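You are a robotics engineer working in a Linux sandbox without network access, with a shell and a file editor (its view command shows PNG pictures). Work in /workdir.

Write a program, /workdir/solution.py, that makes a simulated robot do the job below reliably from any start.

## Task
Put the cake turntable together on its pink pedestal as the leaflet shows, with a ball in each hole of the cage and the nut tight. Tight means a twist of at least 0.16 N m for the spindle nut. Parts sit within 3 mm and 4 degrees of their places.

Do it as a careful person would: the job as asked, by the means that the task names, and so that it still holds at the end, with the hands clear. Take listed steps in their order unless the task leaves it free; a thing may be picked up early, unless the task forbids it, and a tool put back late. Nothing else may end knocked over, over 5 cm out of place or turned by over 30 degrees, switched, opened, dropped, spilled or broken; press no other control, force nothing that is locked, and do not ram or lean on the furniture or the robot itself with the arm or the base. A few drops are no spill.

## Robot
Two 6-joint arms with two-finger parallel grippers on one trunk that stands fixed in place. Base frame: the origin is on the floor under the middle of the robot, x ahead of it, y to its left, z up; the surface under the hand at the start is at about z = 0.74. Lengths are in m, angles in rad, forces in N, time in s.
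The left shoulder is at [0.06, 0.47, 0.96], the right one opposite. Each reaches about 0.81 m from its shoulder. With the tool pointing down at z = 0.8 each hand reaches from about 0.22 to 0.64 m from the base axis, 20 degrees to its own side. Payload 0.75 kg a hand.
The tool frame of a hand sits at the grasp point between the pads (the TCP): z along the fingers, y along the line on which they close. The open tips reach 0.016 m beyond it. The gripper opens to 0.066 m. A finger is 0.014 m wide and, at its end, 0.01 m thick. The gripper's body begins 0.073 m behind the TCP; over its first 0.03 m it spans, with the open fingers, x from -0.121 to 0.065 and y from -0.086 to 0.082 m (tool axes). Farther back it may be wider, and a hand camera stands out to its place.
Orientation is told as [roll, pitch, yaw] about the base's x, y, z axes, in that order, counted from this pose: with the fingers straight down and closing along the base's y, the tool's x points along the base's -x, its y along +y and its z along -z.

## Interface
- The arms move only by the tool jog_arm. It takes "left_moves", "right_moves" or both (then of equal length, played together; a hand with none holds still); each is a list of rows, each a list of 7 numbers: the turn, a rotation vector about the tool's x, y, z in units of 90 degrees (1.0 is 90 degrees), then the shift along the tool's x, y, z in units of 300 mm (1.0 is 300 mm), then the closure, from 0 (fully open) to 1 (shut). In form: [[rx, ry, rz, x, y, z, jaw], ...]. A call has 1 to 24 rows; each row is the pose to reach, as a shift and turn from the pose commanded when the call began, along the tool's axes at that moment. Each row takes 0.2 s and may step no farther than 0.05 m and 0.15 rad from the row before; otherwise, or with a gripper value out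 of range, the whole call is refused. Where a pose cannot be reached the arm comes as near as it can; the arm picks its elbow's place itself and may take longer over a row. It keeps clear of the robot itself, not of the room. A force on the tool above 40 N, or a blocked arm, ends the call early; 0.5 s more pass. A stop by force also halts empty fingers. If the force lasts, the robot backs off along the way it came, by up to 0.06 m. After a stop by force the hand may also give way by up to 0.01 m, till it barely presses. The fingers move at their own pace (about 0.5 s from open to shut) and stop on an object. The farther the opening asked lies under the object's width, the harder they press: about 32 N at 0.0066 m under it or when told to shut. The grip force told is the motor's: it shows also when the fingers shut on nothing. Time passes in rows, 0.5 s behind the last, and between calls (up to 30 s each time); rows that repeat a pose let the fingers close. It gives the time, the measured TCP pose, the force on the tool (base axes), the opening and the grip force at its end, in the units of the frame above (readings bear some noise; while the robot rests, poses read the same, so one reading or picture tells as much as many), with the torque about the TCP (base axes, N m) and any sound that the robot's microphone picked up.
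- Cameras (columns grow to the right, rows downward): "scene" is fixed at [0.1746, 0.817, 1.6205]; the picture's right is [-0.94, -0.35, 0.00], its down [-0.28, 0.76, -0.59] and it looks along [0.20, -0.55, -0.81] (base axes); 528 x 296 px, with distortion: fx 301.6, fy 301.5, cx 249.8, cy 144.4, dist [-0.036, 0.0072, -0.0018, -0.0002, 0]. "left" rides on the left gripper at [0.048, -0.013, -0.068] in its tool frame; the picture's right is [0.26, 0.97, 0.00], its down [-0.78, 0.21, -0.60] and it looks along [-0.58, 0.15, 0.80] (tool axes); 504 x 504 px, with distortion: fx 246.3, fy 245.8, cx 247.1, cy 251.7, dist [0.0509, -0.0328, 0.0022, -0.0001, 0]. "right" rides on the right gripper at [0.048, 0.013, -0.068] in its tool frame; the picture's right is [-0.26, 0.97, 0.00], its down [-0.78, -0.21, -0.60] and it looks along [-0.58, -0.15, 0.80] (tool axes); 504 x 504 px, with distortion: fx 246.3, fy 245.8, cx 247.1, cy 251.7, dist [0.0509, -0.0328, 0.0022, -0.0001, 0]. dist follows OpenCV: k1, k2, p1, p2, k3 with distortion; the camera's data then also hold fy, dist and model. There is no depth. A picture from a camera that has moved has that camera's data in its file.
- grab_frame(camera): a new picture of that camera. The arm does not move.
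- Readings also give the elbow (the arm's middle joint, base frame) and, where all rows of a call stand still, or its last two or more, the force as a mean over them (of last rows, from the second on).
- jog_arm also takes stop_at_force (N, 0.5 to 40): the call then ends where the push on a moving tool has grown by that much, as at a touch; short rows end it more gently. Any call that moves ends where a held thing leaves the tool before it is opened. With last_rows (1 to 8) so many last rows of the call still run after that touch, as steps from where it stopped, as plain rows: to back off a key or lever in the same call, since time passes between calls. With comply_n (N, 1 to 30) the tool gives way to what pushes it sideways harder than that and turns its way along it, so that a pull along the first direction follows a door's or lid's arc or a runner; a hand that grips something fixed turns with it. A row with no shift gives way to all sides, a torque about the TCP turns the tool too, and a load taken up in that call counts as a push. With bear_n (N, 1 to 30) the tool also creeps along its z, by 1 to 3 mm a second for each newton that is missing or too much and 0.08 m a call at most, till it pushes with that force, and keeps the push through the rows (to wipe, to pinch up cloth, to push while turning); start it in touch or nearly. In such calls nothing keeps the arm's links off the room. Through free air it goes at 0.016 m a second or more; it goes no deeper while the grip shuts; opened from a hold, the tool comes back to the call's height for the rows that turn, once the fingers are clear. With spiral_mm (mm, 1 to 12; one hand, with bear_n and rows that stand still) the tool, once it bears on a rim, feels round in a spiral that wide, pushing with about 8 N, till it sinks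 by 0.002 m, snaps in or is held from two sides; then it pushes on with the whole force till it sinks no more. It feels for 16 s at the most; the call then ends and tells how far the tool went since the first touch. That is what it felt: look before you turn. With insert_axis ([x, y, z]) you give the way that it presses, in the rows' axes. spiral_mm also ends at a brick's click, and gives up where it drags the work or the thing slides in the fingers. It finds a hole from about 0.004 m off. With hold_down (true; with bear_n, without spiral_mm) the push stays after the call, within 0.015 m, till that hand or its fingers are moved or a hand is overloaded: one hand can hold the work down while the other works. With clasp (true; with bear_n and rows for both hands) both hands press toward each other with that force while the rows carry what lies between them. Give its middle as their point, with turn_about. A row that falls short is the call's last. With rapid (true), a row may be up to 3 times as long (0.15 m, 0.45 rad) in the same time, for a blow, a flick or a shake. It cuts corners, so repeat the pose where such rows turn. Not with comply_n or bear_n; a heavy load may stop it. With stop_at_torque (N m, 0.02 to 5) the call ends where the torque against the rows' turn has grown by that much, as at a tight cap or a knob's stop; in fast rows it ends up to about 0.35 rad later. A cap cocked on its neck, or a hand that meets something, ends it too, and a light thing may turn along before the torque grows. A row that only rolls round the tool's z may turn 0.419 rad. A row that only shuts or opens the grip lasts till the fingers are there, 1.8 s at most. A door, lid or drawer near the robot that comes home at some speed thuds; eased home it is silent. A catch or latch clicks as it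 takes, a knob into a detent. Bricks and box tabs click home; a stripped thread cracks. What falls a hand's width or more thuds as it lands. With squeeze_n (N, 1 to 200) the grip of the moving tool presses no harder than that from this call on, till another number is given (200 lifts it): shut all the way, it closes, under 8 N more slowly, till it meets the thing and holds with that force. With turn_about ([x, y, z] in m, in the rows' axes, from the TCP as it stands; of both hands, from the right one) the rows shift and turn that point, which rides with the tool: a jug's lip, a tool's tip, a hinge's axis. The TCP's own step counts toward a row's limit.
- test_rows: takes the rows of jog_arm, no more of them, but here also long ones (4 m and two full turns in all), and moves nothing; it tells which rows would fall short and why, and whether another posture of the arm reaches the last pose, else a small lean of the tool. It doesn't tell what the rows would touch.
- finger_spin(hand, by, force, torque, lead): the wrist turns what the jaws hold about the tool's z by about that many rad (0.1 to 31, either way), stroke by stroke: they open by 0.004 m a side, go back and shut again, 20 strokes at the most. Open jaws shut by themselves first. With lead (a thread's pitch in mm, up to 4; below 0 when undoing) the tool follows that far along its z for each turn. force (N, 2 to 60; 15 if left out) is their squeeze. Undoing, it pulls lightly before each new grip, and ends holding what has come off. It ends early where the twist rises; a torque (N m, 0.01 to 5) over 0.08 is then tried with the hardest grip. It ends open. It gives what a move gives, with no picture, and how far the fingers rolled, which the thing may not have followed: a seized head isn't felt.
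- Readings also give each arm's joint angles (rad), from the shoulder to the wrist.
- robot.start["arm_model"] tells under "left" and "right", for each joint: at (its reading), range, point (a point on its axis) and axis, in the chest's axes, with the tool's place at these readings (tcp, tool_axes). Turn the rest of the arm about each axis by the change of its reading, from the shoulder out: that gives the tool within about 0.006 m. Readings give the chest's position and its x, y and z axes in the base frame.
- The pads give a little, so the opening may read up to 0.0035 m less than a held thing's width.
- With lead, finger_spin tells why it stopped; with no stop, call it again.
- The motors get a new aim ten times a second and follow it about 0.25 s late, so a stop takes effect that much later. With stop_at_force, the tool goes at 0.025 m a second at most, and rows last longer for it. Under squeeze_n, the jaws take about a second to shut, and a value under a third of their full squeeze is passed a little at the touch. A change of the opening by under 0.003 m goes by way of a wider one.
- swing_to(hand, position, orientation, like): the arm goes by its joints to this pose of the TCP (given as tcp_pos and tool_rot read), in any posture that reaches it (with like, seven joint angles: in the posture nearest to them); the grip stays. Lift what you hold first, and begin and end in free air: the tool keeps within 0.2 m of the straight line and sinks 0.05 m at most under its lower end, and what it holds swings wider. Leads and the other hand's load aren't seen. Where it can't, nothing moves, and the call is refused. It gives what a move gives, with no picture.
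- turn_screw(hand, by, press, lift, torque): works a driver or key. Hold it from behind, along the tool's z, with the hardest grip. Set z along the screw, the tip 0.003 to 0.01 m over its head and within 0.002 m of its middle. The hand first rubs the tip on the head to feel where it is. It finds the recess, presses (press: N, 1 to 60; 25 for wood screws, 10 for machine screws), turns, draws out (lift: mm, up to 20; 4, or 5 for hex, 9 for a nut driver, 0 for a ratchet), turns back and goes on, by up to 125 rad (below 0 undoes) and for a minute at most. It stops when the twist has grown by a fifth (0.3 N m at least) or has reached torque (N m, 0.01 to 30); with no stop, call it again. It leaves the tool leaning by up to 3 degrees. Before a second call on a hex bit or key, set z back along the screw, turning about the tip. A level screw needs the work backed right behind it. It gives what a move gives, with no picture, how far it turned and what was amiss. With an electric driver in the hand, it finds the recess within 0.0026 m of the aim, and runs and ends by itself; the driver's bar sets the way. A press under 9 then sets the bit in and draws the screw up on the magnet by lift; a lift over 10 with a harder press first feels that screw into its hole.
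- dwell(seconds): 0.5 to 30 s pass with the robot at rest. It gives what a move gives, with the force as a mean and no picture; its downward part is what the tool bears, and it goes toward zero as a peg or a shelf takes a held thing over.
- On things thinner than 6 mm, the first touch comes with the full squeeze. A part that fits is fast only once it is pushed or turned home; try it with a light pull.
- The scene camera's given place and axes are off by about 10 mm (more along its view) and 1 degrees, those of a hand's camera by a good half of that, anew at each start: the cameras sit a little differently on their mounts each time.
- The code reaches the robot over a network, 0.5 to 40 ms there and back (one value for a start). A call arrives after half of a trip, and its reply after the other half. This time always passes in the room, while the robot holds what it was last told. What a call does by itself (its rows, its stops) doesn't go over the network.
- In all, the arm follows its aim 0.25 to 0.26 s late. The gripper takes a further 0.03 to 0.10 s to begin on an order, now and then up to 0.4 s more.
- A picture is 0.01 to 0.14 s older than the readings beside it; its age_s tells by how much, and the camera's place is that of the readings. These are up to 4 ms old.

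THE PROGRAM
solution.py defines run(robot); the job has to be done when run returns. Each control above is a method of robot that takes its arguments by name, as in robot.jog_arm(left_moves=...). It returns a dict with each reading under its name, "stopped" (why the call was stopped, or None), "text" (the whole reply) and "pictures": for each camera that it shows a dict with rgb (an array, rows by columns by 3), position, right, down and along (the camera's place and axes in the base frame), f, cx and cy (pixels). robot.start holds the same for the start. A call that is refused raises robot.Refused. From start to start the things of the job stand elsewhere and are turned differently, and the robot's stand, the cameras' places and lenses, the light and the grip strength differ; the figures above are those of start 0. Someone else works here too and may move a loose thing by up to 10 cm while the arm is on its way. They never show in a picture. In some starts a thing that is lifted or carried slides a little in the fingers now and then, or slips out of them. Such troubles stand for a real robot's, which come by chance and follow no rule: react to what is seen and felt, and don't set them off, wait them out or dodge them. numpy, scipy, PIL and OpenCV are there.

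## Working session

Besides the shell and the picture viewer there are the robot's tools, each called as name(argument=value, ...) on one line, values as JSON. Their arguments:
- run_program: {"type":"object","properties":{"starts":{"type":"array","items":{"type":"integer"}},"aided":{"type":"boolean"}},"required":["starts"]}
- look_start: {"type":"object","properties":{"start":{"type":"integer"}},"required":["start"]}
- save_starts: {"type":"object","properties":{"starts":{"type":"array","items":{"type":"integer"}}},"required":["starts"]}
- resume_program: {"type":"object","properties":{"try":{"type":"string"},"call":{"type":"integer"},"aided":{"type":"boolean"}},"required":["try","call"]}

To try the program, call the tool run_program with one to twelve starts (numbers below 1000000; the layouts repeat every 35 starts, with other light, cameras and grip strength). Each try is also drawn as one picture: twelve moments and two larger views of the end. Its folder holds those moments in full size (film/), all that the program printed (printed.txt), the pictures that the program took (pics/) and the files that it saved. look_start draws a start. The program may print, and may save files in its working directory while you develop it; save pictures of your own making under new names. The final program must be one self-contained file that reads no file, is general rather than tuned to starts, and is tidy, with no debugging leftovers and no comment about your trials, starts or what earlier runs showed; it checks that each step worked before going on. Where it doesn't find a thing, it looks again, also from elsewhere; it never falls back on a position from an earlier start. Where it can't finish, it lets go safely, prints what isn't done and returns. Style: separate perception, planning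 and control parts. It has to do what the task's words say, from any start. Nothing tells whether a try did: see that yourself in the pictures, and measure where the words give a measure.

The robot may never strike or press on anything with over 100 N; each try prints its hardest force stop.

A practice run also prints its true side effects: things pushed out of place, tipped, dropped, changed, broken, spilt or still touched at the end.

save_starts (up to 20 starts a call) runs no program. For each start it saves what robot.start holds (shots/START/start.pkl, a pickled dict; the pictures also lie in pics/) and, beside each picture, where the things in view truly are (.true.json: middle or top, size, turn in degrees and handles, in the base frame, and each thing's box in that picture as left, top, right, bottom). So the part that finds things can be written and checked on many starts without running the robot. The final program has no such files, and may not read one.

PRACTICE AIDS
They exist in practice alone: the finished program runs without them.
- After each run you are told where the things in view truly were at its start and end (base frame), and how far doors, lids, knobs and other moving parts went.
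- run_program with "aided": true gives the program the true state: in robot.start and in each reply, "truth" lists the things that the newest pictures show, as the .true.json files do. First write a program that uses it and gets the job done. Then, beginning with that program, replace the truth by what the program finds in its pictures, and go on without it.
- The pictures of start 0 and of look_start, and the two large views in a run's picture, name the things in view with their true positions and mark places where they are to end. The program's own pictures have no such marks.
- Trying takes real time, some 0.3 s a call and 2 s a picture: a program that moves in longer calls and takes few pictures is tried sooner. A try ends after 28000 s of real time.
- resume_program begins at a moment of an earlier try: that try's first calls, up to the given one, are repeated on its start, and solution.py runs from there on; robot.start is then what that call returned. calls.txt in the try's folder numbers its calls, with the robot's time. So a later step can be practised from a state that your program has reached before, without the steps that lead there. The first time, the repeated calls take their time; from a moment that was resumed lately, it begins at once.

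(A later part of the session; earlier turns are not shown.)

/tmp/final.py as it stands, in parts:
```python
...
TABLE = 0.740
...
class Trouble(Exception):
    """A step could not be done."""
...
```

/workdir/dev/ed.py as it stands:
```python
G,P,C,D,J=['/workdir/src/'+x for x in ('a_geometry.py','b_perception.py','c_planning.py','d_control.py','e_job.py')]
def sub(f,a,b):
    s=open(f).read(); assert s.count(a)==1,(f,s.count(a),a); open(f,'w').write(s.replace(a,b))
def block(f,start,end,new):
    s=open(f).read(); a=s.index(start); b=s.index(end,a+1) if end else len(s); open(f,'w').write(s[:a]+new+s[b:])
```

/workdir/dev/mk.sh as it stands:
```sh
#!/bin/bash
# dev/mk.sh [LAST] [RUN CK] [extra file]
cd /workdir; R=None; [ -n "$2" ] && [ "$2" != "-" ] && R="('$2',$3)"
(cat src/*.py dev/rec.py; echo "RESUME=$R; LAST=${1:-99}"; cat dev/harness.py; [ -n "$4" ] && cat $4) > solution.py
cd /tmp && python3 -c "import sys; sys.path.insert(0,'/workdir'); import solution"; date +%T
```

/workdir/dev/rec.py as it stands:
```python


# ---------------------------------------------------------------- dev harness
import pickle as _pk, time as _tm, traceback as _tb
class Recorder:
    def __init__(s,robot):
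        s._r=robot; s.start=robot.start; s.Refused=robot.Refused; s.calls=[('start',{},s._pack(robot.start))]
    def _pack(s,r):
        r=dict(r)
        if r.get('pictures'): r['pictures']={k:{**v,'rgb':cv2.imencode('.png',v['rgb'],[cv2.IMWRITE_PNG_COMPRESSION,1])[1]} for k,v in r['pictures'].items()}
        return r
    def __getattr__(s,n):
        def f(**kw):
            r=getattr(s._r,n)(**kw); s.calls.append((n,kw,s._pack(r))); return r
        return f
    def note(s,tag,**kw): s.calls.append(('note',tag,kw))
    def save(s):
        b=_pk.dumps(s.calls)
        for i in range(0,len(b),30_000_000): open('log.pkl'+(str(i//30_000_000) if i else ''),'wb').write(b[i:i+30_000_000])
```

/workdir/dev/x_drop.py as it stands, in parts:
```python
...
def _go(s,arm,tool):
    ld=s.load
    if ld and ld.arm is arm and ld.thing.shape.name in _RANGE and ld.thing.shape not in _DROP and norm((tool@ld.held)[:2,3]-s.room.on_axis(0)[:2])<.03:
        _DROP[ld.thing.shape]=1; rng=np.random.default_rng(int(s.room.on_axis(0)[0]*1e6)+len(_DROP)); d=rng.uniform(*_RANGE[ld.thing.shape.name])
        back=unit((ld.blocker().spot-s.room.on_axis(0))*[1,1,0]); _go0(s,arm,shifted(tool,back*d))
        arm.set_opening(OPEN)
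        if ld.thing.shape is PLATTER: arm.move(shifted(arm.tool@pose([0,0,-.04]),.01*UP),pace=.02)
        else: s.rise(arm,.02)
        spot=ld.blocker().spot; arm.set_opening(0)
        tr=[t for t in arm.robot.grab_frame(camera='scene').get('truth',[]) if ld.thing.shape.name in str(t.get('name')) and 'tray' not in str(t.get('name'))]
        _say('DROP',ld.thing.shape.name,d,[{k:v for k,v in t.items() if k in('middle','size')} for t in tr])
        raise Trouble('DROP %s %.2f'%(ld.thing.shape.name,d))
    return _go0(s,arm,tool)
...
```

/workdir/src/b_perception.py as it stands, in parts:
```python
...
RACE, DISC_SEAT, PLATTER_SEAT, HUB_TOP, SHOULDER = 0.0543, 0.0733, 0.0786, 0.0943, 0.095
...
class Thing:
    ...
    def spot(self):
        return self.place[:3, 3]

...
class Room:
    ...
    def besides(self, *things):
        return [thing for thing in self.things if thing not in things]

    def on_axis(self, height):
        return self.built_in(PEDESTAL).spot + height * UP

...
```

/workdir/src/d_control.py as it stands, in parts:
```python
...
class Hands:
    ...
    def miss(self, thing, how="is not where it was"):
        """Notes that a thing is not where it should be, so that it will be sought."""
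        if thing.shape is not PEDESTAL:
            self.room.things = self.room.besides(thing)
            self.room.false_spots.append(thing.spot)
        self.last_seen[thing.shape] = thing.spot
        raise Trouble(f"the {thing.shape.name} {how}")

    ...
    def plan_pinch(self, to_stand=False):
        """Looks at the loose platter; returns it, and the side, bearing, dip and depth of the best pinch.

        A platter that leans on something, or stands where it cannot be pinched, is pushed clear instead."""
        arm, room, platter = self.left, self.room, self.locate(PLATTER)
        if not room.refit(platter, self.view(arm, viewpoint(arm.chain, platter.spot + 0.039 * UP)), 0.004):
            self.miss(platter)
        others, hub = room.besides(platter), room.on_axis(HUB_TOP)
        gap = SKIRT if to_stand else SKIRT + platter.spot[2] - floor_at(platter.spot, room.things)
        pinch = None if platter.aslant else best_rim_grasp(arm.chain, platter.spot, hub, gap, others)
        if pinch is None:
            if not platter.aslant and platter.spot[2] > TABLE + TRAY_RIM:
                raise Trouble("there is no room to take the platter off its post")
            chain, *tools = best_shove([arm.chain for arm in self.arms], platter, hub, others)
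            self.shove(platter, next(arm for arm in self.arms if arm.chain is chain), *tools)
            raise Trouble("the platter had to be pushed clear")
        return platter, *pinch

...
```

View /workdir/view/a.png

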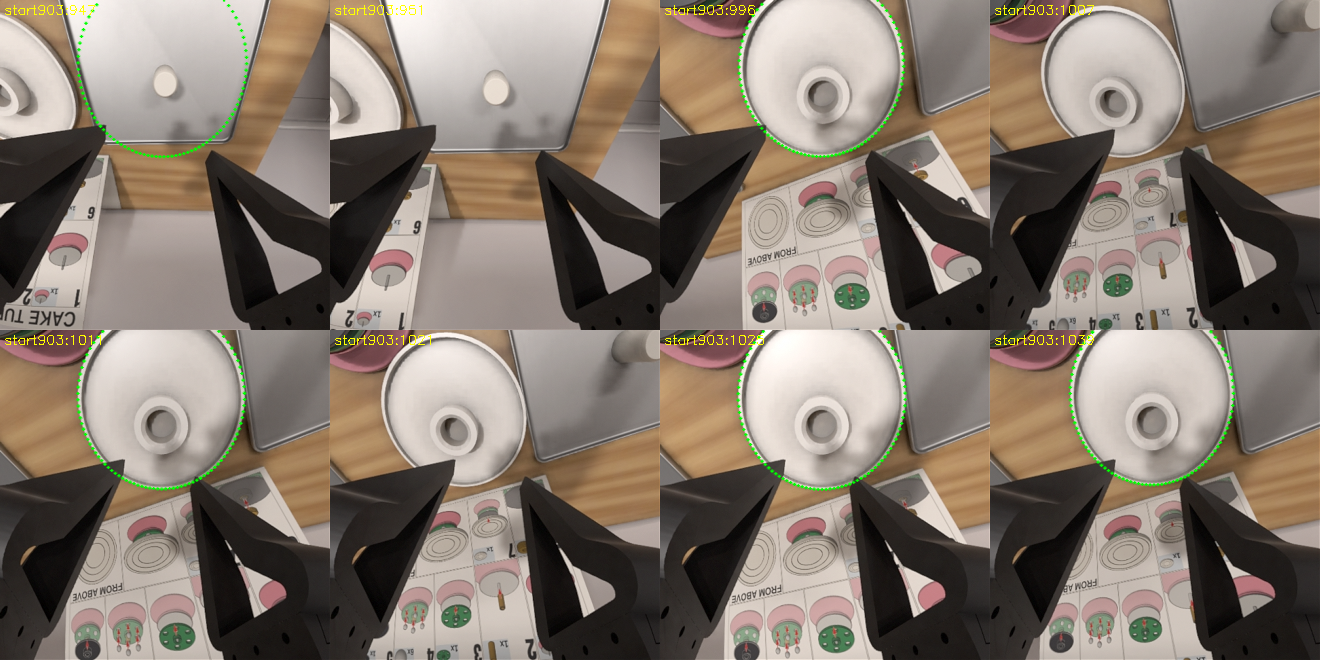

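```bash
cd /workdir; export OMP_NUM_THREADS=1 OPENBLAS_NUM_THREADS=1
cat > /tmp/e.py <<'EOF'
from ed import *
sub(D,'''            self.miss(platter)
        others, hub = room.besides(platter), room.on_axis(HUB_TOP)
        gap =''','''            self.miss(platter)
        if platter.spot[2] < TABLE - 0.012:  # only the rim of its skirt can show that low
            raise Trouble("the platter lies upside down")
        others, hub = room.besides(platter), room.on_axis(HUB_TOP)
        gap =''')
EOF
PYTHONPATH=dev:$PYTHONPATH python3 /tmp/e.py
sed -i 's/pose(\[0,0,-.04\]),.01\*UP),pace=.02)/pose([0,0,-.065]),.005*UP),pace=.04)/' dev/x_drop.py
dev/mk.sh 99 - - dev/x_drop.py
```

```text
05:42:50
```

run_program(starts=[900,901,902,903,904,905,906,907,908,909,910,911], aided=true)

```text
start 900: the program ran to its end; ended at 1343 s after 791 calls; force stops 0; side effects: none; picture: runs/053_start900/film.png
truly, at the start (base frame, m): turntable pedestal middle [0.489, 0.229, 0.794], turned 69.0 degrees; brass bush middle [0.304, 0.216, 0.761], turned -88.0 degrees; ball cage middle [0.38, -0.007, 0.753], turned -90.0 degrees; steel ball middle [0.355, -0.18, 0.753], turned -120.0 degrees; steel ball middle [0.526, -0.1, 0.753], turned -48.0 degrees; steel ball middle [0.505, -0.271, 0.749], turned 114.0 degrees; steel ball middle [0.582, -0.108, 0.753], turned -41.0 degrees; steel ball middle [0.565, -0.188, 0.753], turned 127.0 degrees; steel ball middle [0.525, -0.177, 0.753], turned 161.0 degrees; bearing disc middle [0.54, -0.008, 0.754], turned -90.0 degrees; turntable platter middle [0.501, 0.524, 0.789], turned -92.0 degrees; spindle nut middle [0.296, 0.294, 0.746], turned 25.0 degrees; bearing tray middle [0.459, -0.063, 0.746], turned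 -90.0 degrees
truly, at the end (base frame, m): turntable pedestal middle [0.489, 0.229, 0.794], turned 69.0 degrees; turntable platter middle [0.49, 0.228, 0.839], turned -60.0 degrees; platter tray middle [0.456, 0.526, 0.772], turned -91.0 degrees
[88] DROP cage 0.07. [430] DROP disc 0.10. [727] DROP platter 0.07. [745] the platter had to be pushed clear. ok 14

start 901: the program ran to its end; ended at 1205 s after 733 calls; force stops 1, the hardest at 52 N; side effects: none; picture: runs/053_start901/film.png
truly, at the start (base frame, m): turntable pedestal middle [0.38, 0.278, 0.794], turned -114.0 degrees; brass bush middle [0.349, 0.42, 0.761], turned 122.0 degrees; ball cage middle [0.394, 0.056, 0.753], turned 86.0 degrees; steel ball middle [0.324, -0.21, 0.749], turned -94.0 degrees; steel ball middle [0.471, -0.208, 0.749], turned 23.0 degrees; steel ball middle [0.453, -0.075, 0.753], turned 23.0 degrees; steel ball middle [0.592, 0.258, 0.749], turned -95.0 degrees; steel ball middle [0.613, -0.046, 0.753], turned -140.0 degrees; steel ball middle [0.406, -0.193, 0.749], turned 97.0 degrees; bearing disc middle [0.54, 0.06, 0.754], turned -90.0 degrees; turntable platter middle [0.369, 0.605, 0.763], turned 171.0 degrees; spindle nut middle [0.541, 0.594, 0.75], turned -44.0 degrees; bearing tray middle [0.46, 0.005, 0.746], turned -90.0 degrees; platter tray middle [0.449, 0.63, 0.772], turned -87.0 degrees; turntable leaflet middle [0.746, 0.319, 0.873], turned -90.0 degrees
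truly, at the end (base frame, m): turntable pedestal middle [0.38, 0.278, 0.794], turned -114.0 degrees; ball cage middle [0.381, 0.277, 0.804], turned 163.0 degrees; steel ball middle [0.347, 0.245, 0.804], turned -51.0 degrees; bearing disc middle [0.38, 0.277, 0.824], turned -131.0 degrees; turntable platter middle [0.474, 0.394, 0.802], turned -151.0 degrees; spindle nut middle [0.38, 0.278, 0.844], turned 80.0 degrees; platter tray middle [0.449, 0.632, 0.772], turned -87.0 degrees
[89] DROP cage 0.14. [109] the left arm stopped short (stopped in row 8 (left hand): the [221] the right arm stopped short (stopped in row 5 (right hand): t [390] the left arm stopped short (stopped in row 8 (left hand): the [708] DROP platter 0.14. [710] the left arm stopped short (stopped in row 21 (left hand): th [722] there is no room to take the platter by its rim. [724] there is no room to take the platter by its rim. [726] there is no room to take the platter by its rim. [728] there is no room to take the platter by its rim. [730] there is no room to take the platter by its rim. [732] there is no room to take the platter by its rim. FAILED 14 the platter

start 902: the program ran to its end; ended at 1146 s after 722 calls; force stops 1, the hardest at 50 N; side effects: none; picture: runs/053_start902/film.png
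truly, at the start (base frame, m): turntable pedestal middle [0.486, 0.357, 0.794], turned -84.0 degrees; brass bush middle [0.607, 0.343, 0.761], turned -75.0 degrees; ball cage middle [0.38, 0.11, 0.753], turned -90.0 degrees; steel ball middle [0.535, -0.049, 0.753], turned -107.0 degrees; steel ball middle [0.488, -0.058, 0.753], turned 22.0 degrees; steel ball middle [0.421, -0.145, 0.749], turned 138.0 degrees; steel ball middle [0.364, 0.283, 0.749], turned 87.0 degrees; steel ball middle [0.546, 0.001, 0.756], turned 8.0 degrees; steel ball middle [0.58, -0.047, 0.753], turned -110.0 degrees; bearing disc middle [0.556, 0.109, 0.754], turned 167.0 degrees; turntable platter middle [0.406, 0.772, 0.763], turned 170.0 degrees; spindle nut middle [0.314, 0.494, 0.746], turned -87.0 degrees; bearing tray middle [0.46, 0.055, 0.746], turned -90.0 degrees; platter tray middle [0.454, 0.682, 0.772], turned -89.0 degrees; turntable leaflet middle [0.742, 0.36, 0.873], turned -90.0 degrees
truly, at the end (base frame, m): turntable pedestal middle [0.488, 0.355, 0.794], turned -84.0 degrees; ball cage middle [0.488, 0.355, 0.804], turned 20.0 degrees; bearing disc middle [0.488, 0.354, 0.824], turned 167.0 degrees; turntable platter middle [0.467, 0.456, 0.816], turned -67.0 degrees; spindle nut middle [0.488, 0.355, 0.844], turned 44.0 degrees; platter tray middle [0.454, 0.685, 0.772], turned -89.0 degrees
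[86] DROP cage 0.04. [364] the left arm stopped short (stopped in row 1 (left hand): the [698] DROP platter 0.18. [699] the left arm stopped short (stopped in row 15 (left hand): th [711] there is no room to take the platter by its rim. [713] there is no room to take the platter by its rim. [715] there is no room to take the platter by its rim. [717] there is no room to take the platter by its rim. [719] there is no room to take the platter by its rim. [721] there is no room to take the platter by its rim. FAILED 14 the platter

start 903: the program ran to its end; ended at 1306 s after 799 calls; force stops 1, the hardest at 50 N; side effects: none; picture: runs/053_start903/film.png
truly, at the start (base frame, m): turntable pedestal middle [0.324, 0.068, 0.794], turned -14.0 degrees; brass bush middle [0.502, 0.186, 0.761], turned 18.0 degrees; ball cage middle [0.37, -0.199, 0.753], turned -92.0 degrees; steel ball middle [0.464, 0.034, 0.749], turned -166.0 degrees; steel ball middle [0.263, -0.082, 0.749], turned 16.0 degrees; steel ball middle [0.525, -0.02, 0.749], turned -77.0 degrees; steel ball middle [0.484, -0.306, 0.753], turned 61.0 degrees; steel ball middle [0.544, -0.354, 0.753], turned 35.0 degrees; steel ball middle [0.579, -0.017, 0.749], turned 175.0 degrees; bearing disc middle [0.53, -0.206, 0.754], turned -92.0 degrees; turntable platter middle [0.491, 0.369, 0.789], turned -88.0 degrees; spindle nut middle [0.342, 0.429, 0.75], turned 106.0 degrees; bearing tray middle [0.448, -0.257, 0.746], turned -92.0 degrees
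truly, at the end (base frame, m): turntable pedestal middle [0.325, 0.067, 0.794], turned -14.0 degrees; ball cage middle [0.324, 0.067, 0.804], turned 26.0 degrees; steel ball middle [0.321, 0.02, 0.804], turned 94.0 degrees; bearing disc middle [0.325, 0.066, 0.824], turned -127.0 degrees; turntable platter middle [0.506, 0.127, 0.767], turned 85.0 degrees; spindle nut middle [0.325, 0.067, 0.844], turned -152.0 degrees; platter tray middle [0.439, 0.374, 0.772], turned -88.0 degrees; bearing tray middle [0.448, -0.258, 0.746], turned -92.0 degrees
[97] DROP cage 0.04. [400] the right arm stopped short (stopped in row 6 (right hand): t [424] DROP disc 0.04. [775] DROP platter 0.17. [776] the left arm stopped short (stopped in row 16 (left hand): th [788] the platter lies upside down. [790] the platter lies upside down. [792] the platter lies upside down. [794] the platter lies upside down. [796] the platter lies upside down. [798] the platter lies upside down. FAILED 14 the platter

start 904: the program ran to its end; ended at 1114 s after 528 calls; force stops 0; side effects: none; picture: runs/053_start904/film.png
truly, at the start (base frame, m): turntable pedestal middle [0.401, 0.139, 0.794], turned 5.0 degrees; brass bush middle [0.352, 0.506, 0.765], turned 140.0 degrees; ball cage middle [0.38, -0.09, 0.753], turned -90.0 degrees; steel ball middle [0.542, -0.305, 0.749], turned -98.0 degrees; steel ball middle [0.277, -0.09, 0.749], turned 104.0 degrees; steel ball middle [0.46, -0.273, 0.753], turned 125.0 degrees; steel ball middle [0.324, -0.345, 0.749], turned -112.0 degrees; steel ball middle [0.272, -0.147, 0.749], turned -73.0 degrees; steel ball middle [0.448, 0.013, 0.749], turned -157.0 degrees; bearing disc middle [0.555, -0.104, 0.754],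 turned 5.0 degrees; turntable platter middle [0.489, 0.458, 0.789], turned -90.0 degrees; spindle nut middle [0.527, 0.185, 0.746], turned -154.0 degrees; bearing tray middle [0.46, -0.145, 0.746], turned -90.0 degrees
truly, at the end (base frame, m): turntable pedestal middle [0.401, 0.139, 0.794], turned 5.0 degrees; brass bush middle [0.401, 0.139, 0.816], turned 111.0 degrees; ball cage middle [0.401, 0.139, 0.804], turned -31.0 degrees; steel ball middle [0.4, 0.092, 0.804], turned -59.0 degrees; steel ball middle [0.401, 0.185, 0.804], turned -157.0 degrees; steel ball middle [0.359, 0.116, 0.804], turned 170.0 degrees; steel ball middle [0.442, 0.114, 0.804], turned 5.0 degrees; steel ball middle [0.36, 0.163, 0.804], turned 55.0 degrees; steel ball middle [0.442, 0.161, 0.804], turned -140.0 degrees; bearing disc middle [0.394, -0.043, 0.754], turned -44.0 degrees; turntable platter middle [0.489, 0.458, 0.789], turned -90.0 degrees; spindle nut middle [0.527, 0.185, 0.746], turned -154.0 degrees; platter tray middle [0.444, 0.458, 0.772], turned -90.0 degrees; bearing tray middle [0.46, -0.145, 0.746], turned -90.0 degrees
[86] DROP cage 0.15. [387] DROP disc 0.06. [399] the disc is not where it was. [420] the disc is not where it was. [441] the disc is not where it was. [462] the disc is not where it was. [483] the disc is not where it was. [504] the disc is not where it was. [525] the disc is not where it was. FAILED 11 the disc

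start 905: the program ran to its end; ended at 1225 s after 759 calls; force stops 0; side effects: none; picture: runs/053_start905/film.png
truly, at the start (base frame, m): turntable pedestal middle [0.39, 0.14, 0.794], turned -163.0 degrees; brass bush middle [0.35, 0.555, 0.765], turned -56.0 degrees; ball cage middle [0.38, -0.09, 0.753], turned -90.0 degrees; steel ball middle [0.331, -0.329, 0.749], turned 86.0 degrees; steel ball middle [0.269, -0.225, 0.749], turned -26.0 degrees; steel ball middle [0.685, -0.194, 0.749], turned -86.0 degrees; steel ball middle [0.404, 0.049, 0.749], turned -168.0 degrees; steel ball middle [0.57, 0.125, 0.749], turned 114.0 degrees; steel ball middle [0.548, -0.237, 0.753], turned -84.0 degrees; bearing disc middle [0.54, -0.09, 0.754], turned -90.0 degrees; turntable platter middle [0.505, 0.465, 0.789], turned -90.0 degrees; spindle nut middle [0.528, 0.246, 0.746], turned -94.0 degrees; bearing tray middle [0.46, -0.145, 0.746], turned -90.0 degrees; platter tray middle [0.46, 0.465, 0.772], turned -90.0 degrees; turntable leaflet middle [0.742, 0.16, 0.873], turned -90.0 degrees
truly, at the end (base frame, m): turntable pedestal middle [0.392, 0.138, 0.794], turned -163.0 degrees; ball cage middle [0.392, 0.138, 0.804], turned -92.0 degrees; bearing disc middle [0.391, 0.138, 0.824], turned -91.0 degrees; turntable platter middle [0.495, 0.231, 0.805], turned 110.0 degrees; spindle nut middle [0.392, 0.138, 0.844], turned 6.0 degrees; platter tray middle [0.454, 0.468, 0.772], turned -90.0 degrees; bearing tray middle [0.46, -0.145, 0.746], turned -90.0 degrees
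[88] DROP cage 0.06. [124] the ball is not where it was. [393] DROP disc 0.10. [735] DROP platter 0.14. [736] the left arm stopped short (stopped in row 16 (left hand): th [748] there is no room to take the platter by its rim. [750] there is no room to take the platter by its rim. [752] there is no room to take the platter by its rim. [754] there is no room to take the platter by its rim. [756] there is no room to take the platter by its rim. [758] there is no room to take the platter by its rim. FAILED 14 the platter

start 906: the program ran to its end; ended at 1593 s after 909 calls; force stops 0; side effects: none; picture: runs/053_start906/film.png
truly, at the start (base frame, m): turntable pedestal middle [0.444, 0.29, 0.794], turned 1.0 degrees; brass bush middle [0.365, 0.451, 0.765], turned -74.0 degrees; ball cage middle [0.38, 0.01, 0.753], turned -90.0 degrees; steel ball middle [0.575, -0.195, 0.749], turned 32.0 degrees; steel ball middle [0.264, -0.054, 0.749], turned -101.0 degrees; steel ball middle [0.496, -0.256, 0.749], turned -2.0 degrees; steel ball middle [0.387, -0.227, 0.749], turned -135.0 degrees; steel ball middle [0.554, -0.068, 0.753], turned -132.0 degrees; steel ball middle [0.417, -0.105, 0.753], turned 137.0 degrees; bearing disc middle [0.54, 0.01, 0.754], turned -90.0 degrees; turntable platter middle [0.505, 0.565, 0.789], turned -90.0 degrees; spindle nut middle [0.283, 0.323, 0.746], turned -86.0 degrees; bearing tray middle [0.46, -0.045, 0.746], turned -90.0 degrees
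truly, at the end (base frame, m): turntable pedestal middle [0.445, 0.29, 0.794], turned 1.0 degrees; ball cage middle [0.445, 0.289, 0.804], turned -37.0 degrees; bearing disc middle [0.444, 0.289, 0.824], turned -35.0 degrees; turntable platter middle [0.486, 0.374, 0.841], turned -95.0 degrees; spindle nut middle [0.445, 0.29, 0.844], turned 10.0 degrees; platter tray middle [0.455, 0.566, 0.772], turned -90.0 degrees
[82] DROP cage 0.07. [364] DROP disc 0.07. [446] the nut has not caught the thread. [483] the nut has not caught the thread. [759] DROP platter 0.11. [788] no platter can be found. [808] no platter can be found. [828] no platter can be found. [848] no platter can be found. [868] no platter can be found. [888] no platter can be found. [908] no platter can be found. FAILED 14 the platter

start 907: the program ran to its end; ended at 1253 s after 769 calls; force stops 0; side effects: none; picture: runs/053_start907/film.png
truly, at the start (base frame, m): turntable pedestal middle [0.487, 0.266, 0.794], turned -8.0 degrees; brass bush middle [0.313, 0.352, 0.761], turned -105.0 degrees; ball cage middle [0.38, 0.06, 0.753], turned -90.0 degrees; steel ball middle [0.286, 0.186, 0.749], turned 26.0 degrees; steel ball middle [0.516, -0.114, 0.753], turned 142.0 degrees; steel ball middle [0.272, -0.149, 0.749], turned -31.0 degrees; steel ball middle [0.433, -0.192, 0.749], turned 115.0 degrees; steel ball middle [0.587, -0.113, 0.753], turned -23.0 degrees; steel ball middle [0.362, -0.115, 0.753], turned 141.0 degrees; bearing disc middle [0.55, 0.068, 0.754], turned 164.0 degrees; turntable platter middle [0.379, 0.684, 0.763], turned -29.0 degrees; spindle nut middle [0.316, 0.244, 0.746], turned -69.0 degrees; bearing tray middle [0.46, 0.005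, 0.746], turned -90.0 degrees; turntable leaflet middle [0.742, 0.31, 0.873], turned -90.0 degrees; platter tray middle [0.46, 0.615, 0.772], turned -90.0 degrees
truly, at the end (base frame, m): turntable pedestal middle [0.487, 0.266, 0.794], turned -8.0 degrees; ball cage middle [0.488, 0.266, 0.804], turned 48.0 degrees; bearing disc middle [0.488, 0.266, 0.824], turned -123.0 degrees; turntable platter middle [0.366, 0.274, 0.778], turned 26.0 degrees; spindle nut middle [0.487, 0.266, 0.844], turned 107.0 degrees; platter tray middle [0.46, 0.615, 0.772], turned -90.0 degrees
[54] the left arm stopped short (stopped in row 8 (left hand): the [71] the left arm stopped short (stopped in row 2 (left hand): the [125] DROP cage 0.05. [406] DROP disc 0.14. [742] DROP platter 0.13. [746] the left arm stopped short (stopped in row 5 (left hand): the [758] there is no room to take the platter by its rim. [760] there is no room to take the platter by its rim. [762] there is no room to take the platter by its rim. [764] there is no room to take the platter by its rim. [766] there is no room to take the platter by its rim. [768] there is no room to take the platter by its rim. FAILED 14 the platter

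start 908: the program ran to its end; ended at 1365 s after 804 calls; force stops 0; side effects: none; picture: runs/053_start908/film.png
truly, at the start (base frame, m): turntable pedestal middle [0.474, 0.146, 0.794], turned 175.0 degrees; brass bush middle [0.328, 0.499, 0.765], turned 29.0 degrees; ball cage middle [0.38, -0.09, 0.753], turned -90.0 degrees; steel ball middle [0.585, -0.257, 0.753], turned -109.0 degrees; steel ball middle [0.441, -0.21, 0.753], turned -106.0 degrees; steel ball middle [0.395, 0.018, 0.749], turned -164.0 degrees; steel ball middle [0.494, -0.353, 0.749], turned 40.0 degrees; steel ball middle [0.278, -0.046, 0.749], turned -65.0 degrees; steel ball middle [0.475, 0.005, 0.749], turned 169.0 degrees; bearing disc middle [0.54, -0.09, 0.754], turned -90.0 degrees; turntable platter middle [0.49, 0.493, 0.789], turned -92.0 degrees; spindle nut middle [0.55, 0.296, 0.746], turned -32.0 degrees; bearing tray middle [0.46, -0.145, 0.746], turned -90.0 degrees; turntable leaflet middle [0.742, 0.16, 0.873], turned -90.0 degrees
truly, at the end (base frame, m): turntable platter middle [0.476, 0.145, 0.839], turned -68.0 degrees; platter tray middle [0.441, 0.497, 0.772], turned -92.0 degrees
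[90] DROP cage 0.15. [175] the fingers met something beside the ball. [395] DROP disc 0.11. [742] DROP platter 0.08. [760] the platter had to be pushed clear. ok 14

start 909: the program ran to its end; ended at 1068 s after 683 calls; force stops 0; side effects: none; picture: runs/053_start909/film.png
truly, at the start (base frame, m): turntable pedestal middle [0.485, 0.306, 0.794], turned 6.0 degrees; brass bush middle [0.429, 0.488, 0.765], turned -125.0 degrees; ball cage middle [0.38, 0.06, 0.753], turned -90.0 degrees; steel ball middle [0.315, -0.062, 0.753], turned -35.0 degrees; steel ball middle [0.614, 0.217, 0.749], turned 38.0 degrees; steel ball middle [0.367, 0.163, 0.749], turned 91.0 degrees; steel ball middle [0.398, -0.178, 0.749], turned 174.0 degrees; steel ball middle [0.42, -0.09, 0.754], turned -52.0 degrees; steel ball middle [0.277, -0.102, 0.749], turned -176.0 degrees; bearing disc middle [0.54, 0.06, 0.754], turned -90.0 degrees; turntable platter middle [0.394, 0.687, 0.763], turned -108.0 degrees; spindle nut middle [0.296, 0.239, 0.746], turned -178.0 degrees; bearing tray middle [0.46, 0.005, 0.746], turned -90.0 degrees
truly, at the end (base frame, m): turntable pedestal middle [0.486, 0.305, 0.794], turned 6.0 degrees; ball cage middle [0.485, 0.305, 0.804], turned 42.0 degrees; bearing disc middle [0.486, 0.305, 0.824], turned -75.0 degrees; turntable platter middle [0.37, 0.415, 0.78], turned -132.0 degrees; spindle nut middle [0.486, 0.305, 0.844], turned 3.0 degrees; platter tray middle [0.452, 0.599, 0.772], turned -92.0 degrees
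[89] DROP cage 0.06. [321] the left arm stopped short (stopped in row 1 (left hand): the [341] the left arm stopped short (stopped in row 10 (left hand): th [660] DROP platter 0.12. [670] there is no room to take the platter by its rim. [672] there is no room to take the platter by its rim. [674] there is no room to take the platter by its rim. [676] there is no room to take the platter by its rim. [678] there is no room to take the platter by its rim. [680] there is no room to take the platter by its rim. [682] there is no room to take the platter by its rim. FAILED 14 the platter

start 910: the program ran to its end; ended at 1120 s after 710 calls; force stops 1, the hardest at 40 N; side effects: none; picture: runs/053_start910/film.png
truly, at the start (base frame, m): turntable pedestal middle [0.339, 0.259, 0.794], turned 121.0 degrees; brass bush middle [0.279, 0.496, 0.761], turned -35.0 degrees; ball cage middle [0.38, 0.01, 0.753], turned -90.0 degrees; steel ball middle [0.403, -0.073, 0.753], turned -52.0 degrees; steel ball middle [0.54, 0.161, 0.749], turned -116.0 degrees; steel ball middle [0.445, 0.112, 0.749], turned 119.0 degrees; steel ball middle [0.425, -0.061, 0.753], turned -113.0 degrees; steel ball middle [0.57, -0.13, 0.753], turned -156.0 degrees; steel ball middle [0.386, -0.168, 0.753], turned -80.0 degrees; bearing disc middle [0.54, 0.01, 0.754], turned -90.0 degrees; turntable platter middle [0.505, 0.565, 0.789], turned -90.0 degrees; spindle nut middle [0.338, 0.494, 0.75], turned -76.0 degrees; bearing tray middle [0.46, -0.045, 0.746], turned -90.0 degrees
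truly, at the end (base frame, m): turntable pedestal middle [0.341, 0.257, 0.794], turned 121.0 degrees; ball cage middle [0.34, 0.257, 0.804], turned -55.0 degrees; bearing disc middle [0.34, 0.257, 0.824], turned -57.0 degrees; turntable platter middle [0.465, 0.331, 0.804], turned 110.0 degrees; spindle nut middle [0.341, 0.257, 0.844], turned 82.0 degrees; platter tray middle [0.459, 0.565, 0.772], turned -90.0 degrees
[87] DROP cage 0.10. [360] DROP disc 0.09. [678] DROP platter 0.11. [680] the pedestal is not where it was. [682] the left arm stopped short (stopped in row 5 (left hand): the [684] the left arm stopped short (stopped in row 6 (left hand): the [703] there is no room to take the platter by its rim. [705] there is no room to take the platter by its rim. [707] there is no room to take the platter by its rim. [709] there is no room to take the platter by its rim. FAILED 14 the platter

start 911: the program ran to its end; ended at 1406 s after 808 calls; force stops 1, the hardest at 52 N; side effects: none; picture: runs/053_start911/film.png
truly, at the start (base frame, m): turntable pedestal middle [0.395, 0.276, 0.794], turned 76.0 degrees; brass bush middle [0.537, 0.22, 0.761], turned 43.0 degrees; ball cage middle [0.4, 0.007, 0.753], turned 93.0 degrees; steel ball middle [0.475, 0.136, 0.749], turned 46.0 degrees; steel ball middle [0.274, 0.131, 0.749], turned 54.0 degrees; steel ball middle [0.367, -0.084, 0.753], turned 73.0 degrees; steel ball middle [0.473, -0.238, 0.749], turned 59.0 degrees; steel ball middle [0.312, -0.247, 0.749], turned -1.0 degrees; steel ball middle [0.574, 0.144, 0.749], turned -110.0 degrees; bearing disc middle [0.563, -0.014, 0.754], turned 6.0 degrees; turntable platter middle [0.49, 0.56, 0.789], turned -90.0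 degrees; spindle nut middle [0.305, 0.444, 0.75], turned 151.0 degrees; bearing tray middle [0.46, -0.045, 0.746], turned -90.0 degrees
truly, at the end (base frame, m): turntable pedestal middle [0.397, 0.275, 0.794], turned 76.0 degrees; turntable platter middle [0.397, 0.275, 0.839], turned -98.0 degrees; platter tray middle [0.449, 0.569, 0.772], turned -91.0 degrees
[81] DROP cage 0.12. [309] DROP disc 0.10. [349] the left arm stopped short (stopped in row 1 (left hand): the [367] the left arm stopped short (row 1 (row 1: the arm can't take  [378] the left arm stopped short (row 1 (row 1: the arm can't take  [392] the nut is not where it was. [413] the left arm stopped short (row 1 (row 1: the arm can't take  [423] the left arm stopped short (stopped in row 1 (left hand): the [435] the left arm stopped short (row 1 (row 1: the arm can't take  [726] DROP platter 0.15. [745] the platter had to be pushed clear. [761] the platter had to be pushed clear. ok 14
```

```bash
cd /workdir; for r in 901 902 903 905 907 909 910 911; do echo == $r; grep '!!' runs/053_start$r/dev.txt | grep -v 'no room\|upside' | cut -c1-330; done
```

```text
== 901
89 !! Trouble: DROP cage 0.14.
109 !! Trouble: the left arm stopped short (stopped in row 8 (left hand): the held thing left the tool; the commanded pose is now the measured one).
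221 !! Trouble: the right arm stopped short (stopped in row 5 (right hand): the held thing left the tool; the commanded pose is now the measured one).
390 !! Trouble: the left arm stopped short (stopped in row 8 (left hand): the held thing left the tool; the commanded pose is now the measured one).
708 !! Trouble: DROP platter 0.14.
710 !! Trouble: the left arm stopped short (stopped in row 21 (left hand): the force on the tool passed its limit at 52 N (the readings are from after the stop); the commanded pose is now the measured one).
== 902
86 !! Trouble: DROP cage 0.04.
364 !! Trouble: the left arm stopped short (stopped in row 1 (left hand): the held thing left the tool; the commanded pose is now the measured one).
698 !! Trouble: DROP platter 0.18.
699 !! Trouble: the left arm stopped short (stopped in row 15 (left hand): the force on the tool passed its limit at 50 N (the readings are from after the stop); the commanded pose is now the measured one).
== 903
97 !! Trouble: DROP cage 0.04.
400 !! Trouble: the right arm stopped short (stopped in row 6 (right hand): the held thing left the tool; the commanded pose is now the measured one).
424 !! Trouble: DROP disc 0.04.
775 !! Trouble: DROP platter 0.17.
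776 !! Trouble: the left arm stopped short (stopped in row 16 (left hand): the force on the tool passed its limit at 50 N (the readings are from after the stop); the commanded pose is now the measured one).
== 905
88 !! Trouble: DROP cage 0.06.
124 !! Trouble: the ball is not where it was.
393 !! Trouble: DROP disc 0.10.
735 !! Trouble: DROP platter 0.14.
736 !! Trouble: the left arm stopped short (stopped in row 16 (left hand): the held thing left the tool; the commanded pose is now the measured one).
== 907
54 !! Trouble: the left arm stopped short (stopped in row 8 (left hand): the held thing left the tool; the commanded pose is now the measured one).
71 !! Trouble: the left arm stopped short (stopped in row 2 (left hand): the held thing left the tool; the commanded pose is now the measured one).
125 !! Trouble: DROP cage 0.05.
406 !! Trouble: DROP disc 0.14.
742 !! Trouble: DROP platter 0.13.
746 !! Trouble: the left arm stopped short (stopped in row 5 (left hand): the held thing left the tool; the commanded pose is now the measured one).
== 909
89 !! Trouble: DROP cage 0.06.
321 !! Trouble: the left arm stopped short (stopped in row 1 (left hand): the held thing left the tool; the commanded pose is now the measured one).
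341 !! Trouble: the left arm stopped short (stopped in row 10 (left hand): the held thing left the tool; the commanded pose is now the measured one).
660 !! Trouble: DROP platter 0.12.
== 910
87 !! Trouble: DROP cage 0.10.
360 !! Trouble: DROP disc 0.09.
678 !! Trouble: DROP platter 0.11.
680 !! Trouble: the pedestal is not where it was.
682 !! Trouble: the left arm stopped short (stopped in row 5 (left hand): the force on the tool passed its limit at 40 N (the readings are from after the stop); the commanded pose is now the measured one).
684 !! Trouble: the left arm stopped short (stopped in row 6 (left hand): the held thing left the tool; the commanded pose is now the measured one).
== 911
81 !! Trouble: DROP cage 0.12.
309 !! Trouble: DROP disc 0.10.
349 !! Trouble: the left arm stopped short (stopped in row 1 (left hand): the held thing left the tool; the commanded pose is now the measured one).
367 !! Trouble: the left arm stopped short (row 1 (row 1: the arm can't take that pose from this posture; short by 0.0 m and 0.07 rad)).
378 !! Trouble: the left arm stopped short (row 1 (row 1: the arm can't take that pose from this posture; short by 0.0 m and 0.052 rad)).
392 !! Trouble: the nut is not where it was.
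413 !! Trouble: the left arm stopped short (row 1 (row 1: the arm can't take that pose from this posture; short by 0.0 m and 0.052 rad)).
423 !! Trouble: the left arm stopped short (stopped in row 1 (left hand): the force on the tool passed its limit at 52 N (the readings are from after the stop); the commanded pose is now the measured one).
435 !! Trouble: the left arm stopped short (row 1 (row 1: the arm can't take that pose from this posture; short by 0.0 m and 0.052 rad)).
726 !! Trouble: DROP platter 0.15.
745 !! Trouble: the platter had to be pushed clear.
761 !! Trouble: the platter had to be pushed clear.
```

```bash
cd /workdir; awk '$1>=330 && $1<=450' runs/053_start911/dev.txt | cut -c1-190 | grep -v '  fit' | head -150
```

```text
330   held disc [2.1, 0.0, 21.6] [10.1, 1.1, -999.9] at [396.3, 280.3, 859.2] [-2.5, -4.1]
331   l move [399.1, 278.5, 875.6] lean 0.01 miss [-1.2, 0.0, -0.9] w 39.0 
332   l move [399.1, 278.5, 858.6] lean 0.01 miss [0.3, -0.8, 0.3] w 39.0 
333   l move [399.1, 278.5, 851.6] lean 0.01 miss [-0.8, -0.6, -0.4] w 39.0 
334   l move [399.1, 278.5, 845.6] lean 0.01 miss [-0.1, -1.2, 0.9] w 39.0 
335   l move [399.1, 278.5, 839.6] lean 0.01 miss [-0.3, -1.1, 0.9] w 39.0 
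336   l move [399.1, 278.5, 833.4] lean 0.01 miss [-0.2, -1.2, 2.6] w 39.0 
337   l jaw 0.058 w 57.7 0.0 
338   l move [399.1, 278.5, 878.4] lean 0.01 miss [-0.6, 0.2, 0.3] w 57.7 
339 cpu 8.625
339 STEP 12 starting the nut
340   l move [304.5, 448.2, 817.2] lean 0.00 miss [-0.5, 0.4, -1.0] w 43.6 
342   l move [304.4, 446.7, 787.7] lean 0.00 miss [-0.9, 0.5, -1.0] w 43.6 
344   l move [304.2, 446.7, 771.0] lean 0.00 miss [-0.8, -1.1, -0.1] w 43.6 
345   l move [304.2, 446.7, 765.7] lean 0.00 miss [-0.9, -0.6, 2.5] w 43.8 
346   l move [304.2, 446.7, 765.2] lean 0.00 miss [-1.2, -0.7, 3.0] w 43.5 
347   l jaw 0 w 26.5 33.1 
348   l move [304.2, 446.7, 802.7] lean 0.00 miss [-0.1, -1.8, 1.8] w 0.0 
349 !! Trouble: the left arm stopped short (stopped in row 1 (left hand): the held thing left the tool; the commanded pose is now the measured one).
350   l jaw 0.044 w 44.1 0.1 
351   l move [304.1, 445.3, 844.4] lean 0.00 miss [-1.3, -0.3, 2.2] w 44.1 
353   l move [295.9, 474.6, 947.3] lean 0.18 miss [1.5, -0.1, 1.9] w 44.1 
355   l move [304.1, 445.3, 950.0] lean 0.00 miss [-0.5, 0.9, -1.7] w 44.1 
357   l move [290.2, 418.2, 947.3] lean 0.18 miss [0.3, 0.5, 2.4] w 44.1 
359   l move [306.4, 442.2, 817.2] lean 0.00 miss [-1.0, -0.1, -1.6] w 44.1 
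361   l move [305.5, 442.1, 787.6] lean 0.00 miss [-2.0, -0.6, -1.4] w 44.1 
363   l move [305.0, 442.4, 770.8] lean 0.00 miss [0.1, 0.1, 0.0] w 44.1 
364   l move [305.0, 442.4, 765.5] lean 0.00 miss [0.2, 0.8, -0.9] w 44.1 
365   l move [305.0, 442.4, 762.5] lean 0.00 miss [-1.6, 0.7, -0.8] w 44.1 
366   l jaw 0 w 30.2 33.0 
367 !! Trouble: the left arm stopped short (row 1 (row 1: the arm can't take that pose from this posture; short by 0.0 m and 0.07 rad)).
368   l move [302.1, 442.2, 801.9] lean 0.01 miss [3.0, 0.2, 1.8] w 43.7 
370   l move [305.0, 442.4, 817.5] lean 0.00 miss [-1.0, -0.1, -0.7] w 43.7 
372   l move [303.9, 444.0, 787.7] lean 0.00 miss [-1.5, 0.2, -1.4] w 43.7 
374   l move [303.5, 444.1, 771.2] lean 0.00 miss [-0.2, 1.2, -0.3] w 43.7 
375   l move [303.5, 444.1, 765.9] lean 0.00 miss [-1.1, 0.5, -0.2] w 43.7 
376   l move [303.5, 444.1, 762.9] lean 0.00 miss [-1.6, -0.5, -0.4] w 43.7 
377   l jaw 0 w 30.2 33.3 
378 !! Trouble: the left arm stopped short (row 1 (row 1: the arm can't take that pose from this posture; short by 0.0 m and 0.052 rad)).
379   l move [300.8, 442.8, 801.8] lean 0.01 miss [1.8, 1.8, 2.0] w 43.6 
381   l move [303.5, 444.1, 817.9] lean 0.00 miss [-1.4, 0.3, -0.5] w 43.6 
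383   l move [302.3, 444.6, 788.1] lean 0.00 miss [-1.1, 0.1, -0.7] w 43.6 
385   l move [301.7, 444.7, 771.3] lean 0.00 miss [-0.5, 0.4, -0.5] w 43.6 
386   l move [301.7, 444.7, 766.0] lean 0.00 miss [-0.7, -0.1, 0.1] w 43.6 
387   l move [301.7, 444.7, 763.0] lean 0.00 miss [-3.0, 0.1, -1.3] w 43.6 
388   l move [301.7, 444.7, 779.0] lean 0.00 miss [1.3, 1.2, 1.3] w 43.6 
389   l move [301.7, 444.7, 769.0] lean 0.00 miss [3.6, 0.4, 0.2] w 43.6 
390   l move [301.7, 444.7, 763.0] lean 0.00 miss [-0.8, 0.5, -0.1] w 43.6 
391   l jaw 0 w 29.9 33.0 
392   l jaw 0.044 w 43.9 0.1 
392 !! Trouble: the nut is not where it was.
393   l move [301.7, 444.7, 803.0] lean 0.00 miss [-0.2, 0.0, 1.3] w 43.9 
395   l move [293.6, 474.1, 947.3] lean 0.18 miss [1.1, -0.6, 2.6] w 43.9 
397   l move [301.7, 444.7, 950.0] lean 0.00 miss [-1.0, 0.4, -0.7] w 43.9 
399   l move [287.7, 417.6, 947.3] lean 0.18 miss [0.3, 0.1, 2.3] w 43.9 
402   l move [302.4, 447.1, 817.2] lean 0.00 miss [-0.3, -1.0, -0.9] w 43.9 
404   l move [301.0, 446.4, 787.4] lean 0.00 miss [-0.9, -0.2, -1.1] w 43.9 
406   l move [301.1, 446.5, 770.9] lean 0.00 miss [-0.6, -0.5, -0.1] w 43.9 
407   l move [301.1, 446.5, 765.6] lean 0.00 miss [-2.2, -0.3, -0.7] w 43.9 
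408   l move [301.1, 446.5, 762.6] lean 0.00 miss [-2.8, -0.0, -1.1] w 43.9 
409   l move [301.1, 446.5, 778.6] lean 0.00 miss [1.9, 0.0, 2.6] w 43.9 
410   l move [301.1, 446.5, 768.6] lean 0.00 miss [1.9, -0.2, 0.6] w 43.9 
411   l move [301.1, 446.5, 762.6] lean 0.00 miss [1.1, -0.2, 0.1] w 43.9 
412   l jaw 0 w 31.6 32.8 
413 !! Trouble: the left arm stopped short (row 1 (row 1: the arm can't take that pose from this posture; short by 0.0 m and 0.052 rad)).
414   l move [301.1, 445.4, 802.5] lean 0.00 miss [-0.3, 0.7, 0.9] w 44.3 
416   l move [301.1, 446.5, 817.6] lean 0.00 miss [-0.8, -0.3, -1.1] w 44.3 
418   l move [299.6, 449.4, 787.9] lean 0.00 miss [-1.1, -0.4, -1.0] w 44.3 
420   l move [299.3, 449.1, 771.3] lean 0.00 miss [-0.9, -0.0, -1.2] w 44.3 
421   l move [299.3, 449.1, 766.0] lean 0.00 miss [-0.9, 0.4, 2.5] w 45.2 
422   l move [299.3, 449.1, 765.5] lean 0.00 miss [0.1, 0.4, 3.0] w 45.1 
423 !! Trouble: the left arm stopped short (stopped in row 1 (left hand): the force on the tool passed its limit at 52 N (the readings are from after the stop); the commanded pose is now the
424   l jaw 0.044 w 44.0 0.0 
425   l move [299.2, 449.2, 808.8] lean 0.01 miss [0.5, -0.4, 4.1] w 44.0 
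427   l move [299.3, 449.1, 818.0] lean 0.00 miss [-1.3, 0.4, -0.5] w 44.0 
429   l move [295.4, 449.0, 788.1] lean 0.00 miss [-0.8, 0.3, -1.7] w 44.0 
431   l move [295.4, 449.3, 771.0] lean 0.00 miss [-1.2, 0.4, 0.1] w 44.0 
432   l move [295.4, 449.3, 765.7] lean 0.00 miss [-2.2, 0.4, -0.4] w 44.0 
433   l move [295.4, 449.3, 762.7] lean 0.00 miss [0.2, -0.1, -0.0] w 44.0 
434   l jaw 0 w 29.5 32.8 
435 !! Trouble: the left arm stopped short (row 1 (row 1: the arm can't take that pose from this posture; short by 0.0 m and 0.052 rad)).
436   l move [294.9, 450.2, 802.2] lean 0.00 miss [1.1, -0.3, 2.9] w 44.3 
438   l move [295.4, 449.3, 817.7] lean 0.00 miss [-1.7, 0.6, -1.1] w 44.3 
440   l move [296.8, 450.6, 788.3] lean 0.00 miss [-1.2, 0.9, -1.7] w 44.3 
442   l move [296.5, 450.5, 771.8] lean 0.00 miss [-0.9, -0.3, -0.5] w 44.3 
443   l move [296.5, 450.5, 766.5] lean 0.00 miss [-0.9, -0.4, 1.8] w 43.8 
444   l move [296.5, 450.5, 765.2] lean 0.00 miss [0.1, 0.0, 3.0] w 43.3 
445   l jaw 0 w 27.1 33.3 
446   l move [296.5, 450.5, 803.5] lean 0.00 miss [-0.3, 0.6, 1.2] w 27.1 
447   l move [340.1, 640.2, 802.0] lean 0.01 miss [0.1, -1.0, -0.7] w 27.0 
448   held nut [-1.0, 0.4, 23.4] [-0.4, -43.7, -999.0] at [341.1, 639.7, 777.2] [29.2, -27.6]
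449   l move [339.1, 639.5, 779.4] lean 0.01 miss [-0.7, -1.6, -1.1] w 27.0 
450   l move [339.1, 639.5, 771.4] lean 0.01 miss [-1.3, -0.9, -1.3] w 27.0 
```

```bash
cd /workdir; export OMP_NUM_THREADS=1 OPENBLAS_NUM_THREADS=1; SZ=330 NC=4 PYTHONPATH=dev:$PYTHONPATH python3 dev/vf.py 053_start911:341:200 053_start911:343:200 053_start911:360:200 053_start911:362:200 053_start911:373:200 053_start911:405:200 053_start911:419:200 053_start911:441:200; cp view/a.png view/b.png;  SZ=330 NC=4 PYTHONPATH=dev:$PYTHONPATH python3 dev/vf.py 053_start904:398 053_start901:721 053_start902:710 053_start905:747 053_start907:757 053_start909:669 053_start910:702 053_start903:787; awk '$1>=759 && $1<=770' runs/053_start906/dev.txt | cut -c1-150
```

```text
759 DROP platter 0.108 [{'size': [0.22, 0.22, 0.039]}]
759 !! Trouble: DROP platter 0.11.
760   l jaw 0.044 w 44.5 0.0 
763   l move [424.6, 483.3, 947.3] lean 0.18 miss [0.1, -0.1, 0.7] w 44.5 
765   l move [434.5, 454.5, 950.0] lean 0.00 miss [0.5, 0.0, 0.5] w 44.5 
767   l move [422.3, 426.6, 947.3] lean 0.18 miss [0.6, -0.1, 0.4] w 44.5 
770   l move [380.0, 600.0, 980.0] lean 0.10 miss [0.0, -0.1, -0.5] w 44.5 Traceback (most recent call last):
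  File "/workdir/dev/vf.py", line 29, in <module>
    a=a.split(':'); p=getpic(a[0],int(a[1])); w=float(a[2]) if len(a)>2 else 504; g=float(a[3]) if len(a)>3 else .8
                      ~~~~~~^^^^^^^^^^^^^^^^
  File "/workdir/dev/vf.py", line 20, in getpic
    O=pics(run); e=O[call]; h=e['hand']; s=-1 if h=='left' else 1
                   ~^^^^^^
KeyError: 398
```

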